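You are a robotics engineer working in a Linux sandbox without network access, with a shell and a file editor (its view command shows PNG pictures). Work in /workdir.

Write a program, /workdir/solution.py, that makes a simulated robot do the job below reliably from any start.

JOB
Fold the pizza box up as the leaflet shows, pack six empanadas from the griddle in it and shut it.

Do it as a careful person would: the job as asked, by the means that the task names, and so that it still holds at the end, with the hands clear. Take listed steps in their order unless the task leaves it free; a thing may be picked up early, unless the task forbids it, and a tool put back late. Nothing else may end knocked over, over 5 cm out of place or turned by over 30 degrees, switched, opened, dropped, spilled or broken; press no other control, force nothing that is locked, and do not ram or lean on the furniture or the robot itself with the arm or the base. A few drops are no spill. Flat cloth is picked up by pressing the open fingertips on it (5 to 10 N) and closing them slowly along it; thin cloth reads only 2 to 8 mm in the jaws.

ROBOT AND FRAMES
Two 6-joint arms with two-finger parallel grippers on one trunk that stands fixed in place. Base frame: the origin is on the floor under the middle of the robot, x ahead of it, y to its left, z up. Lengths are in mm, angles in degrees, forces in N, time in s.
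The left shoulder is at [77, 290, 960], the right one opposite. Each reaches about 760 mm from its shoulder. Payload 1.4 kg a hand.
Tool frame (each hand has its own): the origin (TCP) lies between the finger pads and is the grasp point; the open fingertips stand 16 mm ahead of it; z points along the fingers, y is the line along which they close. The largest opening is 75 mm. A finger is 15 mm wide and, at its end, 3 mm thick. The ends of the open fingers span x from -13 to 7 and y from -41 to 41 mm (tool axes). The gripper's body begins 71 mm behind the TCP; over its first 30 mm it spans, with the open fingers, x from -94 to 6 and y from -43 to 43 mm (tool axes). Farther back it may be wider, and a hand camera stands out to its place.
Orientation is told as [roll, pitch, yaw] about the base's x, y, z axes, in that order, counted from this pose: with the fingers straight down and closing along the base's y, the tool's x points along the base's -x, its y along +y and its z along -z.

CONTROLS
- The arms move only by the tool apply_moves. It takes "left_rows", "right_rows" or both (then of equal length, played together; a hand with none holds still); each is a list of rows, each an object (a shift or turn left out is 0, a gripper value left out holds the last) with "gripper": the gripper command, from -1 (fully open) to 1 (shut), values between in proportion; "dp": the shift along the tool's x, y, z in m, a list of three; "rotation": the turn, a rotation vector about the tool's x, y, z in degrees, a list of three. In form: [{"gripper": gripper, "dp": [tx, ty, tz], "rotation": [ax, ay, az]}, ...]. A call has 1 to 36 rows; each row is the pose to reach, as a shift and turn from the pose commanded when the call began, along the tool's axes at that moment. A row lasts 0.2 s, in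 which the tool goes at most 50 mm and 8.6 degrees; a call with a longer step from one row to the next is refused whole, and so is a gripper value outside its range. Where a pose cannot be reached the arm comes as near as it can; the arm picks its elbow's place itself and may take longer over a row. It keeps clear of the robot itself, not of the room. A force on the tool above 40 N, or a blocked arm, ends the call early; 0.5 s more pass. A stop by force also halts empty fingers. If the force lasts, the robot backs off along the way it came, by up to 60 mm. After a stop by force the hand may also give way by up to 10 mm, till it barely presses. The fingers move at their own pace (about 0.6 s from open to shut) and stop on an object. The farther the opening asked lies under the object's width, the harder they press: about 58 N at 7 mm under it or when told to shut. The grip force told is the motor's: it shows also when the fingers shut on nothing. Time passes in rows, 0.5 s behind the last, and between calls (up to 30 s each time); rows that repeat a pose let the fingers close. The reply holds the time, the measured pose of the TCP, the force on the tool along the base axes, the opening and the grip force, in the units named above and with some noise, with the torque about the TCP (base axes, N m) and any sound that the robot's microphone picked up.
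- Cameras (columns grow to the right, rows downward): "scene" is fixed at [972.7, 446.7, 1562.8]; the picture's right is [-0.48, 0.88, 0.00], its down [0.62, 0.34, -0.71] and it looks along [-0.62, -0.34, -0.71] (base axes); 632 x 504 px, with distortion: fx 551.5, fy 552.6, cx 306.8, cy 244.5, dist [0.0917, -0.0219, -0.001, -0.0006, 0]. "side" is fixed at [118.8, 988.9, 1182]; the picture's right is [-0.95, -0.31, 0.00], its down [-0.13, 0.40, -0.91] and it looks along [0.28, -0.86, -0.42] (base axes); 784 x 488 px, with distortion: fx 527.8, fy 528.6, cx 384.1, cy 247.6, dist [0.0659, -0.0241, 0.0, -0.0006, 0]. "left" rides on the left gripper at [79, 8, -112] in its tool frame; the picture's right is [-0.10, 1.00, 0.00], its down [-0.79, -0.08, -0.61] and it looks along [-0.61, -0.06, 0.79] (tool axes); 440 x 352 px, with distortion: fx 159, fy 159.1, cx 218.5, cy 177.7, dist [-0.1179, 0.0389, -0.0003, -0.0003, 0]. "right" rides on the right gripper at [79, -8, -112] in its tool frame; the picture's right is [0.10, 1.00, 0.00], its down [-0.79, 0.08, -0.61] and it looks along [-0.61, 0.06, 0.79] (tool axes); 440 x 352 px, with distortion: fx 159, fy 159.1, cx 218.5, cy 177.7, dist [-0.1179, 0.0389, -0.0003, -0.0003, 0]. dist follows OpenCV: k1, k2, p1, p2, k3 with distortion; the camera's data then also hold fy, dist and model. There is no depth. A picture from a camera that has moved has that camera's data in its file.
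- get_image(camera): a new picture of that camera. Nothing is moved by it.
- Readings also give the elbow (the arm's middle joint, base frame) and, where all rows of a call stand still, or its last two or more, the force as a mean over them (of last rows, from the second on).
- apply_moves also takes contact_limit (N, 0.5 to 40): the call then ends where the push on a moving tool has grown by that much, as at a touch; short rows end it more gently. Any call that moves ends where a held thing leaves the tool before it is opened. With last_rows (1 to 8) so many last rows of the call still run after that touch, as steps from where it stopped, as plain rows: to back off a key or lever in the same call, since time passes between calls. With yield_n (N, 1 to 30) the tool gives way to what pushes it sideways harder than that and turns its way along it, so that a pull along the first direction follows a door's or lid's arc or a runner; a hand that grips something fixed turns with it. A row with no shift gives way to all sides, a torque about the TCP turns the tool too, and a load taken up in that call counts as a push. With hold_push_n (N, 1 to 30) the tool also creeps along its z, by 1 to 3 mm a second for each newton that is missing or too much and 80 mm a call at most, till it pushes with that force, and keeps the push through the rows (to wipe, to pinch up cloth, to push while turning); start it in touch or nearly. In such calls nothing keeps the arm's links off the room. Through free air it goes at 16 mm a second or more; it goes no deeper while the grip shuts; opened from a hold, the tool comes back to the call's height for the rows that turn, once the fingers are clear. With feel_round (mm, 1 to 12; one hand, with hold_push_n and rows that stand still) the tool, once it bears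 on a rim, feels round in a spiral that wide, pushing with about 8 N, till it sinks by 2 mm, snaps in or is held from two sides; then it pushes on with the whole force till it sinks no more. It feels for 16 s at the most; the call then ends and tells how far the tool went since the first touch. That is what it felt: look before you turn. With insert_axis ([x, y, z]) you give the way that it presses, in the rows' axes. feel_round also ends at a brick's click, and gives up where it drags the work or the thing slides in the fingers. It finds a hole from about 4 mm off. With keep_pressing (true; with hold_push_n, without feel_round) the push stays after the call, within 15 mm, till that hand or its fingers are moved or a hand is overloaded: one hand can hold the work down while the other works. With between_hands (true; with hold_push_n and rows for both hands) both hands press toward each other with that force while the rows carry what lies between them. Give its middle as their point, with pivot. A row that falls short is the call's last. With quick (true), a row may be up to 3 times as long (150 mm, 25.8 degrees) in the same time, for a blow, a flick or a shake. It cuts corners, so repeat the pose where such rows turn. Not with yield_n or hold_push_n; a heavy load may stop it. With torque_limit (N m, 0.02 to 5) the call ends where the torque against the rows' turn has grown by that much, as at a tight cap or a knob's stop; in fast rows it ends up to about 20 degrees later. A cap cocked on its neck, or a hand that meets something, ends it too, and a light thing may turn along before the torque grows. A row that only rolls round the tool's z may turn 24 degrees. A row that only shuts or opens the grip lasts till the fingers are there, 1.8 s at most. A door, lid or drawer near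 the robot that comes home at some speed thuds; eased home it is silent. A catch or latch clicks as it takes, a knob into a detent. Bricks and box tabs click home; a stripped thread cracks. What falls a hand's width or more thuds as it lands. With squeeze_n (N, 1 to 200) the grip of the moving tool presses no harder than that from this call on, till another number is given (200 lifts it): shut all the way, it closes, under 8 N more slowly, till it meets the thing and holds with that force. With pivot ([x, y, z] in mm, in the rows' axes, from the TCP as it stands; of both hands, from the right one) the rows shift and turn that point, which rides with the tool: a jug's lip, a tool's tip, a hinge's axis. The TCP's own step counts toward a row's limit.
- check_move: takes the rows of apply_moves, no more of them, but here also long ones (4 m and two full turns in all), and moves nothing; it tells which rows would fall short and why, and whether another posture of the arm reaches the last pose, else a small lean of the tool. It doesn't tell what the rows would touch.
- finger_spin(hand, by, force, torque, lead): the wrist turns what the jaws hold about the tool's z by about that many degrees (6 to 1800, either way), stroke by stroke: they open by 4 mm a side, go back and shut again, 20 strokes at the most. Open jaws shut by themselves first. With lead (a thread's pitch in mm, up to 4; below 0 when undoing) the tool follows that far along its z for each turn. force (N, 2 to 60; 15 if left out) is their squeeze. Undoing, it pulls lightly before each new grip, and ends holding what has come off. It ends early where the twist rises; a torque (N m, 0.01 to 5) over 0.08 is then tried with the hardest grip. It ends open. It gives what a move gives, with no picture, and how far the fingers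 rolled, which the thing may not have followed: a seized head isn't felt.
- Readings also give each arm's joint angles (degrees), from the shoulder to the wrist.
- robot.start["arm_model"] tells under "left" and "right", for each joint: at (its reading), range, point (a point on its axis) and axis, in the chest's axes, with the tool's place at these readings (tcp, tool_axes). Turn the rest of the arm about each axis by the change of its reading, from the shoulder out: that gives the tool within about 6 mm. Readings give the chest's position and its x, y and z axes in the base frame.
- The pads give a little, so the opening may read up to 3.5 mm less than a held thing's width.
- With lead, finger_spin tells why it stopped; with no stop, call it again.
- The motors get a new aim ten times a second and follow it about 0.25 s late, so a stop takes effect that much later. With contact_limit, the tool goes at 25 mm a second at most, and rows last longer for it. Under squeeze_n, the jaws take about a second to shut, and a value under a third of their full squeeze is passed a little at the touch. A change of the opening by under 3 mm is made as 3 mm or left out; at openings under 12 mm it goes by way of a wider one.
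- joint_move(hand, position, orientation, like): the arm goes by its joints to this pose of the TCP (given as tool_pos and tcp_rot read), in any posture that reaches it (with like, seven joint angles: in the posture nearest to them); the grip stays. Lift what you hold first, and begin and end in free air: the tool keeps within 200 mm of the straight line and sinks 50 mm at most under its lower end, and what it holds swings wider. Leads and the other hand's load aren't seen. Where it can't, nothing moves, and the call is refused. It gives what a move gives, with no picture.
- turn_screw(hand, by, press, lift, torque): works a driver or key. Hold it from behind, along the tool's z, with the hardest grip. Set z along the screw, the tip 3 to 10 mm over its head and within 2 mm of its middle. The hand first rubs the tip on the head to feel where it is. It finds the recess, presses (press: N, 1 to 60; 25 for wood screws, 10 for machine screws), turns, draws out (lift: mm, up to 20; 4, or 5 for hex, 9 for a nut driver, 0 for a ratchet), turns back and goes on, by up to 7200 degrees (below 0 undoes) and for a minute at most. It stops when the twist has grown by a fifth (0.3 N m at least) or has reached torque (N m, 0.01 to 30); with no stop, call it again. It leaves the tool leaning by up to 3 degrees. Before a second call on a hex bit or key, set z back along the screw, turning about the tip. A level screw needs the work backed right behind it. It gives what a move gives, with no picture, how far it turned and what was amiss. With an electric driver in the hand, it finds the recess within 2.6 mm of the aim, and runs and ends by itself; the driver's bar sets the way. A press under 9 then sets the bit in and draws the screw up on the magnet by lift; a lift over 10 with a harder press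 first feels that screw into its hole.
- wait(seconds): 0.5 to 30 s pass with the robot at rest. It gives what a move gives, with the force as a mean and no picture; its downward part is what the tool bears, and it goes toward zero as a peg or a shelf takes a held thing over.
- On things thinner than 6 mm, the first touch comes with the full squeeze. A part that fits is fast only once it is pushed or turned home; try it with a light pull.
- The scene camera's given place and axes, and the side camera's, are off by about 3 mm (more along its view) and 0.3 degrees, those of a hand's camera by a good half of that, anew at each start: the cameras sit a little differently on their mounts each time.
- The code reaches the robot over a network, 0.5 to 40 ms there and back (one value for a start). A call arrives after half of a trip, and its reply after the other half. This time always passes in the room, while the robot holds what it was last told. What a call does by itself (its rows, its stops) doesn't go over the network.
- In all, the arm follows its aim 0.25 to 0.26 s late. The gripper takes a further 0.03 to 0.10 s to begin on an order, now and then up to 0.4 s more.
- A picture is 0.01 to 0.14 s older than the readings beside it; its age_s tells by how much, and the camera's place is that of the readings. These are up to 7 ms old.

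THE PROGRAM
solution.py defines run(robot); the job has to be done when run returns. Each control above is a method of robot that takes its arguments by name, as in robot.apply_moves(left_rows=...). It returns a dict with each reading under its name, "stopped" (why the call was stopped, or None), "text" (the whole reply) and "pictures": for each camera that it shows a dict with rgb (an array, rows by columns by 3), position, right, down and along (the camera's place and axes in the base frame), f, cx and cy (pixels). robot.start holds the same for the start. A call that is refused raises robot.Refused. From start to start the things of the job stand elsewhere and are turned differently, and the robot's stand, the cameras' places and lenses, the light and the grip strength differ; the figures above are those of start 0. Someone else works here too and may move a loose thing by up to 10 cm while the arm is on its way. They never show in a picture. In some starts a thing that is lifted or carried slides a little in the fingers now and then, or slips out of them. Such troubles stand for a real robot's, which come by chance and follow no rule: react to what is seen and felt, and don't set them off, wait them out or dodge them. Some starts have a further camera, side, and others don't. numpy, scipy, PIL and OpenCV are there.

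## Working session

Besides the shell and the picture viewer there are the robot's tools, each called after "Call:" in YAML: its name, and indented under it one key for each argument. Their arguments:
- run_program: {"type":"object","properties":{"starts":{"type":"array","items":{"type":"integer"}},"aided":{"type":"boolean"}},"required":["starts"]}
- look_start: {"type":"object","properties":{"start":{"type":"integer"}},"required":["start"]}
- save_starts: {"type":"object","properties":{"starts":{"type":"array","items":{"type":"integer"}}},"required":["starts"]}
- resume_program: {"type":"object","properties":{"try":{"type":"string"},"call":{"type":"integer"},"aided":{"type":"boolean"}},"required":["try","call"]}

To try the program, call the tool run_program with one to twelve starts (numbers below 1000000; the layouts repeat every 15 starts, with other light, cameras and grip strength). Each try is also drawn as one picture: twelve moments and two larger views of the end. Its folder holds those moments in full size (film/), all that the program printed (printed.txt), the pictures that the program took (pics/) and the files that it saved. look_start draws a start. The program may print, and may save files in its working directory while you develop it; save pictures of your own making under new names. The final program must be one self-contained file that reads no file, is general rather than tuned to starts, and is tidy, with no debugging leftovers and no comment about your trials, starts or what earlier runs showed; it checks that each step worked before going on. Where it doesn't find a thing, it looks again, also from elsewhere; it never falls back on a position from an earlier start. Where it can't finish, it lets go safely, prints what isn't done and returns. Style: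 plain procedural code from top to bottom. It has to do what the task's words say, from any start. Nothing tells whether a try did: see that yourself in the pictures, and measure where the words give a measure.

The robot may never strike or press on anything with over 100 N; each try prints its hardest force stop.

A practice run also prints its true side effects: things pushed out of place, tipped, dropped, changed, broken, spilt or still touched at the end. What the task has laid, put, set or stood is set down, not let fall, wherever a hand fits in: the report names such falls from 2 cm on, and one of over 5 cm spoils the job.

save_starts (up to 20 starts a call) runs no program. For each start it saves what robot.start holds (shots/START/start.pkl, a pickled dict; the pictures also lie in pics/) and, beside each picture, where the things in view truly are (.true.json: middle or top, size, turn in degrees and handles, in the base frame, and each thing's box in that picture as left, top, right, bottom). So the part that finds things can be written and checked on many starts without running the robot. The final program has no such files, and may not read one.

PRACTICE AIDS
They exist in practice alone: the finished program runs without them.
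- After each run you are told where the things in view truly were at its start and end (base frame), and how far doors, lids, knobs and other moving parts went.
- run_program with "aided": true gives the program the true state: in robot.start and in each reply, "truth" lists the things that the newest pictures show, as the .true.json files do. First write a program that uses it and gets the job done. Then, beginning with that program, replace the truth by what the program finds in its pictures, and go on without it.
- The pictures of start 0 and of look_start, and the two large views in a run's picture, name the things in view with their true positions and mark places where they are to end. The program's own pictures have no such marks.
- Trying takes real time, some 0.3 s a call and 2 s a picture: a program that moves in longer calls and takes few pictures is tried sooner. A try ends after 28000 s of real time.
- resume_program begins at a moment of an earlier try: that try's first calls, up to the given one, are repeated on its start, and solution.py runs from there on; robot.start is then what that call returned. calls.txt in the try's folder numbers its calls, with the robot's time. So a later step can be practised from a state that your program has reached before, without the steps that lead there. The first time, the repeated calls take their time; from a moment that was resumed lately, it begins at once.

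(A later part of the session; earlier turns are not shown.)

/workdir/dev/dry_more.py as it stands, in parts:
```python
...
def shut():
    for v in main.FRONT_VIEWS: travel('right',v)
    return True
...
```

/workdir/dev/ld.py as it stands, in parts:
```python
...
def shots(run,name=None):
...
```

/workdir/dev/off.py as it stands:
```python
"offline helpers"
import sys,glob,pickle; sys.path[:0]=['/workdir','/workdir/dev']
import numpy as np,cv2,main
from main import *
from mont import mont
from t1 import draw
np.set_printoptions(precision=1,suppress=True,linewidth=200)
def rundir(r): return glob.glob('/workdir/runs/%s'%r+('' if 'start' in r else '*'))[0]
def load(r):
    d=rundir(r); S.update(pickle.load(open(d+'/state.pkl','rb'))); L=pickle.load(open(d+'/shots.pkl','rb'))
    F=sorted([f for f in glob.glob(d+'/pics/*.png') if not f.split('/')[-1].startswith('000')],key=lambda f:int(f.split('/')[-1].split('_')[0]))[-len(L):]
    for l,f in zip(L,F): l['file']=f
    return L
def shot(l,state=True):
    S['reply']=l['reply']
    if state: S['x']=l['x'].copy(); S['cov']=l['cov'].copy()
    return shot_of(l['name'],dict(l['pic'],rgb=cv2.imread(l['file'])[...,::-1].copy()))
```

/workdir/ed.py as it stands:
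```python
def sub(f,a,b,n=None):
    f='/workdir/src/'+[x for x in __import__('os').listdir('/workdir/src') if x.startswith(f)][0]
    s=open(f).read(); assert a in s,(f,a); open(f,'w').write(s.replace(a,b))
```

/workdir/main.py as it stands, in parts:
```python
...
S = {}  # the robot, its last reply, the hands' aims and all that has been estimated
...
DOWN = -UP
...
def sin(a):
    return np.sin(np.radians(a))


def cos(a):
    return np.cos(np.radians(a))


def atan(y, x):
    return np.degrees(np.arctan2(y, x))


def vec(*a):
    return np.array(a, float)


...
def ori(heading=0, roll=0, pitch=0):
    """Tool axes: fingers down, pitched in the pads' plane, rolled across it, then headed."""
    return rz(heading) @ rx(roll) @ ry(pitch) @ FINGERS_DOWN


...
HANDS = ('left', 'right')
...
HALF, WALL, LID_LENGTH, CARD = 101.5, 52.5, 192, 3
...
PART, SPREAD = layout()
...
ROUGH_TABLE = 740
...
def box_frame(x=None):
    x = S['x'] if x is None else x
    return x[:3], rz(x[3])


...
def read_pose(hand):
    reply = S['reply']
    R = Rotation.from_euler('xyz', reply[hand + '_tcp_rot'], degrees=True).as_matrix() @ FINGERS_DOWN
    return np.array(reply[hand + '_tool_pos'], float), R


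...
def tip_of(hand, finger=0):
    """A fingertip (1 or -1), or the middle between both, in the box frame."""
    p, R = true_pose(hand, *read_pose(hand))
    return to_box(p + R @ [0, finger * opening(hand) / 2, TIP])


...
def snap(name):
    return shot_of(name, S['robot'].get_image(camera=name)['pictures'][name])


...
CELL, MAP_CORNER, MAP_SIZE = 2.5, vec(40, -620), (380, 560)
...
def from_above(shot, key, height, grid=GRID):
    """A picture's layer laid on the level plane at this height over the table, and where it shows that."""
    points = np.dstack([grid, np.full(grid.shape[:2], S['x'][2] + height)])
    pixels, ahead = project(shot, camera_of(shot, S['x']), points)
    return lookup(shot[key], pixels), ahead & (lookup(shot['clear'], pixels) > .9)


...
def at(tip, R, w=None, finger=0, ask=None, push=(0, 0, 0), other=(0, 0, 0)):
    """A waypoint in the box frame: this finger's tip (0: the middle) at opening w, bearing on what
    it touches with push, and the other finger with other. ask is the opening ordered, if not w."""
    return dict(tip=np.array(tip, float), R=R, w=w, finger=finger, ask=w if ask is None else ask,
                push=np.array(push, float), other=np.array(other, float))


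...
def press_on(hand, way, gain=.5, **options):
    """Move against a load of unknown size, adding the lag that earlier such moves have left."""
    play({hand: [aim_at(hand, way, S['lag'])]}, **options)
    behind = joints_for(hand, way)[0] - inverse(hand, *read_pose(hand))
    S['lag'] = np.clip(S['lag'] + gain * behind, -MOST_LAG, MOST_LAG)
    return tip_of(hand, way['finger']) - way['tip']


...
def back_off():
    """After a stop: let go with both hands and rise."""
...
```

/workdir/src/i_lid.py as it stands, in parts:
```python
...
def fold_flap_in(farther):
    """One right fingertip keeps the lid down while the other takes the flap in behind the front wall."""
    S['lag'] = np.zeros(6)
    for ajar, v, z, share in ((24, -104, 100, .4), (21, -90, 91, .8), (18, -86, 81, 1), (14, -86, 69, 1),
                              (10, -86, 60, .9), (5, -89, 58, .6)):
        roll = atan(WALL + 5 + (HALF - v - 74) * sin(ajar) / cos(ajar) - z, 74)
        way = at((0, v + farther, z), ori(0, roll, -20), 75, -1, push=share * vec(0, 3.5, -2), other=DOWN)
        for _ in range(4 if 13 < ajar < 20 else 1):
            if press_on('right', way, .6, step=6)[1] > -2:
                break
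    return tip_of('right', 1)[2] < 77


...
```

View /workdir/runs/105_start8/film.png

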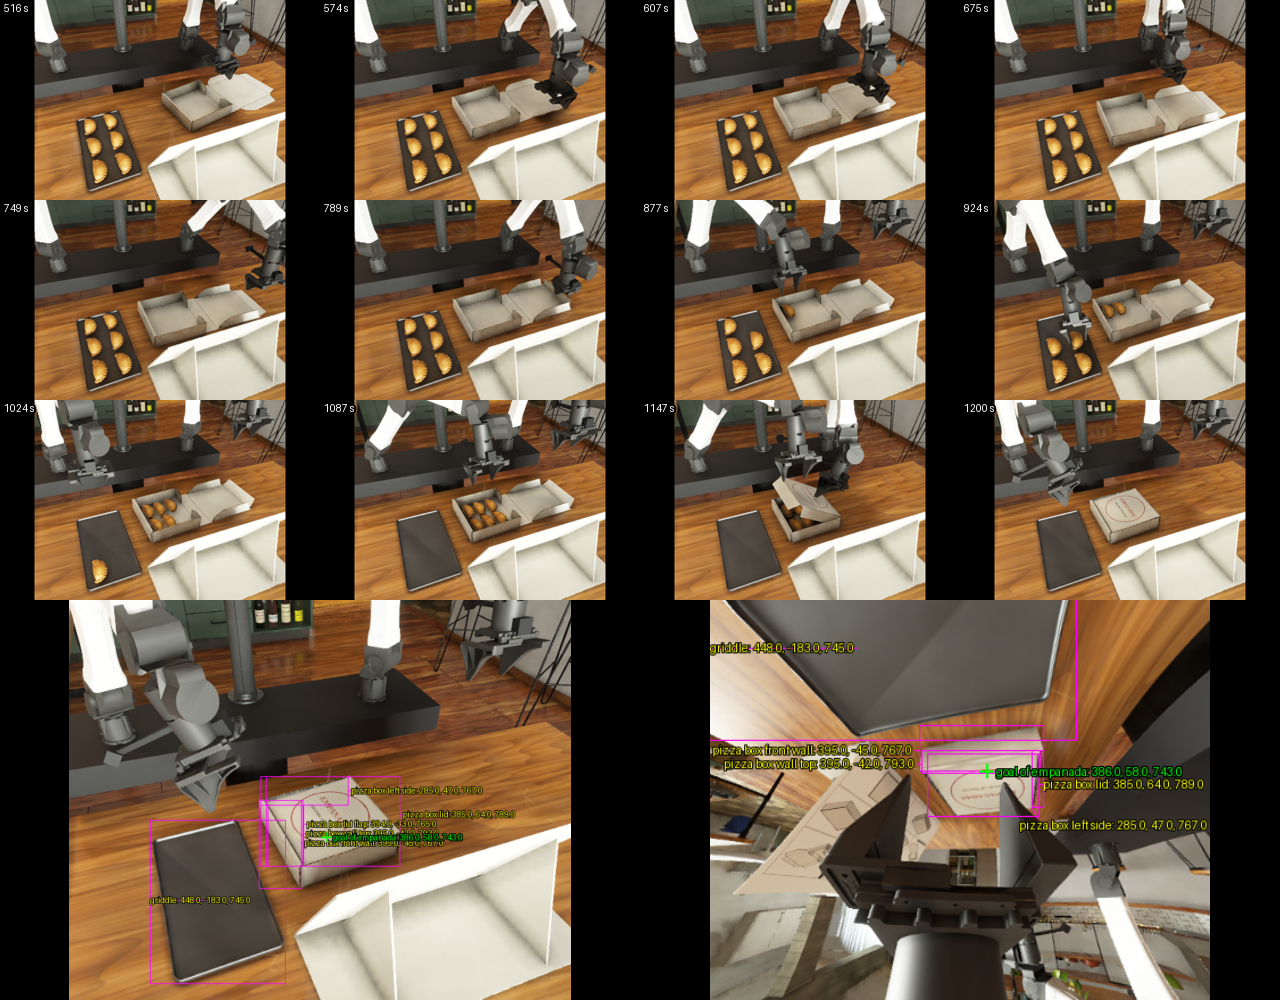

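```bash
cd /workdir; cat > /tmp/e.py <<'EOF'
from ed import sub
s=open('src/i_lid.py').read()
a,b=s.index("    S['lag'] = np.zeros(6)\n    for ajar, v, z"),s.index("    return tip_of('right', 1)[2] < 77")
s=s[:a]+'''    S['lag'], force = np.zeros(6), 3.5
    for ajar, v, z, share in ((24, -104, 100, .4), (21, -90, 91, .8), (18, -84, 81, 1), (14, -84, 69, 1),
                              (10, -85, 60, .9), (5, -89, 58, .4)):
        R = ori(0, atan(WALL + 5 + (HALF - v - 74) * sin(ajar) / cos(ajar) - z, 74), -20)
        for _ in range(4):
            way = at((0, v + farther, z), R, 75, -1, push=share * vec(0, force, -2), other=DOWN)
            if press_on('right', way, .6, step=6)[1] > -2 or share < 1:
                break
            force += .8
'''+s[b:]
open('src/i_lid.py','w').write(s)
open('src/z_run.py','w').write('''

# ---------------------------------------------------------------- the job

def begin(robot):
    S.clear()
    S.update(robot=robot, reply=robot.start, x=np.zeros(len(SPREAD)), cov=np.diag(SPREAD ** 2), clicks=0, locked=[],
             lag=np.zeros(6), seen=np.zeros(MAP_SIZE), bare=np.zeros(MAP_SIZE))
    S['aim'] = {hand: read_pose(hand) for hand in HANDS}
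    S['x'][2] = ROUGH_TABLE


def run(robot):
    begin(robot)
    steps = [(find_blank, 'finding the flat box'), (survey, 'looking over the table'), (fold_sides, 'folding up the sides'),
             (to_work_place, 'placing the box'), (fold_ears, 'folding in the ears'), (fold_front, 'locking the front wall'),
             (fold_lid_flaps, "folding up the lid's flaps"), (pack, 'packing the empanadas'), (shut_lid, 'shutting the lid')]
    for done, (step, _) in enumerate(steps):
        try:
            step()
        except Trouble as trouble:
            back_off()
            print('Stopped: %s. Not done: %s.' % (trouble, ', '.join(name for _, name in steps[done:])))
            return
    print('The box is folded, holds six empanadas and is shut.')
''')
EOF
python3 - < /tmp/e.py; ./build; cd dev; python3 - <<'EOF'
from off import *
for r in('105','104'):
  L=load(r)
  for l in L[-5:]:
    if l['name']!='right': continue
    s=shot(l); c,B=box_frame()
    grid = np.stack(np.meshgrid(*[np.arange(-70, 71, 4)] * 2), -1) @ B[:2, :2].T + c[:2]
    brown, shown = from_above(s, 'brown', WALL, grid); rgb,_=from_above(s,'rgb',WALL,grid)
    print(r,l['n'],shown.mean(),[(brown[shown]>t).mean().round(3) for t in(.35,.45,.55)],np.median(brown[shown]))
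EOF
cd ..; cat > solution.py <<'EOF'
import sys; sys.path.insert(0,'/workdir/dev')
from w import *
def run(robot): steps(robot,'find_blank survey fold_sides to_work_place fold_ears fold_front fold_lid_flaps pack shut_lid'.split())
EOF
./dry 100_start8 fold_front fold_lid_flaps pack shut_lid 2>&1 | tail -12 | cut -c1-200
```

```text
105 583 0.05015432098765432 [np.float64(1.0), np.float64(1.0), np.float64(0.954)] 0.7099565
105 604 1.0 [np.float64(0.017), np.float64(0.001), np.float64(0.0)] 0.13939884
105 606 0.04552469135802469 [np.float64(0.0), np.float64(0.0), np.float64(0.0)] 0.1568308
104 581 1.0 [np.float64(0.575), np.float64(0.492), np.float64(0.423)] 0.44014242
104 583 0.04552469135802469 [np.float64(1.0), np.float64(0.983), np.float64(0.932)] 0.684183
104 601 1.0 [np.float64(0.524), np.float64(0.461), np.float64(0.424)] 0.369552
104 603 0.05015432098765432 [np.float64(1.0), np.float64(1.0), np.float64(0.985)] 0.7096673
fold_lid_flaps calls 92, 205 s, pictures 27 box [384.  75.   4.]
[   1.  242. -224.    5.] [-45. -48.] 62.0 (np.float64(2.0), 15)
[   1.  242. -301.    5.] [-45.   2.] 62 (np.float64(2.0), 15)
[   1.  345. -224.    5.] [-45.  52.] 62.0 (np.float64(2.0), -30)
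[   1.  345. -301.    5.] [ 45. -48.] 62 (np.float64(2.0), -30)
[   1.  447. -224.    5.] [45.  2.] 62.0 (np.float64(2.0), -30)
[   1.  447. -301.    5.] [45. 52.] 62 (np.float64(2.0), -30)
pack calls 175, 348 s, pictures 36 box [387.  58.   3.]
shut_lid calls 208, 449 s, pictures 39 box [387.  58.   3.]
fold_lid_flaps:1276/fold_flap:1038/look_at_flap:1013 view unreachable 0 [ 13.  52.  63.  88.  90. -81.]
```

```bash
cd /workdir; cat > /tmp/e.py <<'EOF'
from ed import sub
sub('e_',"44.3, (70, 230))","44.3, (35, 230))")
sub('i_',"""        shots.append(snap('right'))
        c, B = box_frame()
        grid = np.stack(np.meshgrid(*[np.arange(-70, 71, 4)] * 2), -1) @ B[:2, :2].T + c[:2]
        brown, shown = from_above(shots[-1], 'brown', WALL, grid)
        if (brown[shown] > .45).mean() > .04:
            return False
""","""        shots.append(snap('right'))
    c, B = box_frame()
    grid = np.stack(np.meshgrid(*[np.arange(-70, 71, 4)] * 2), -1) @ B[:2, :2].T + c[:2]
    if (from_above(shots[0], 'brown', WALL, grid)[0] > .45).mean() > .1:
        return False
""")
EOF
python3 - < /tmp/e.py; ./build; ./dry 100_start8 fold_front fold_lid_flaps 2>&1 | tail -3 | cut -c1-200
```

```text
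fold_lid_flaps calls 92, 205 s, pictures 27 box [384.  75.   4.]
fold_lid_flaps:1276/fold_flap:1038/look_at_flap:1013 view unreachable 0 [ 13.  52.  63.  88.  90. -81.]
```

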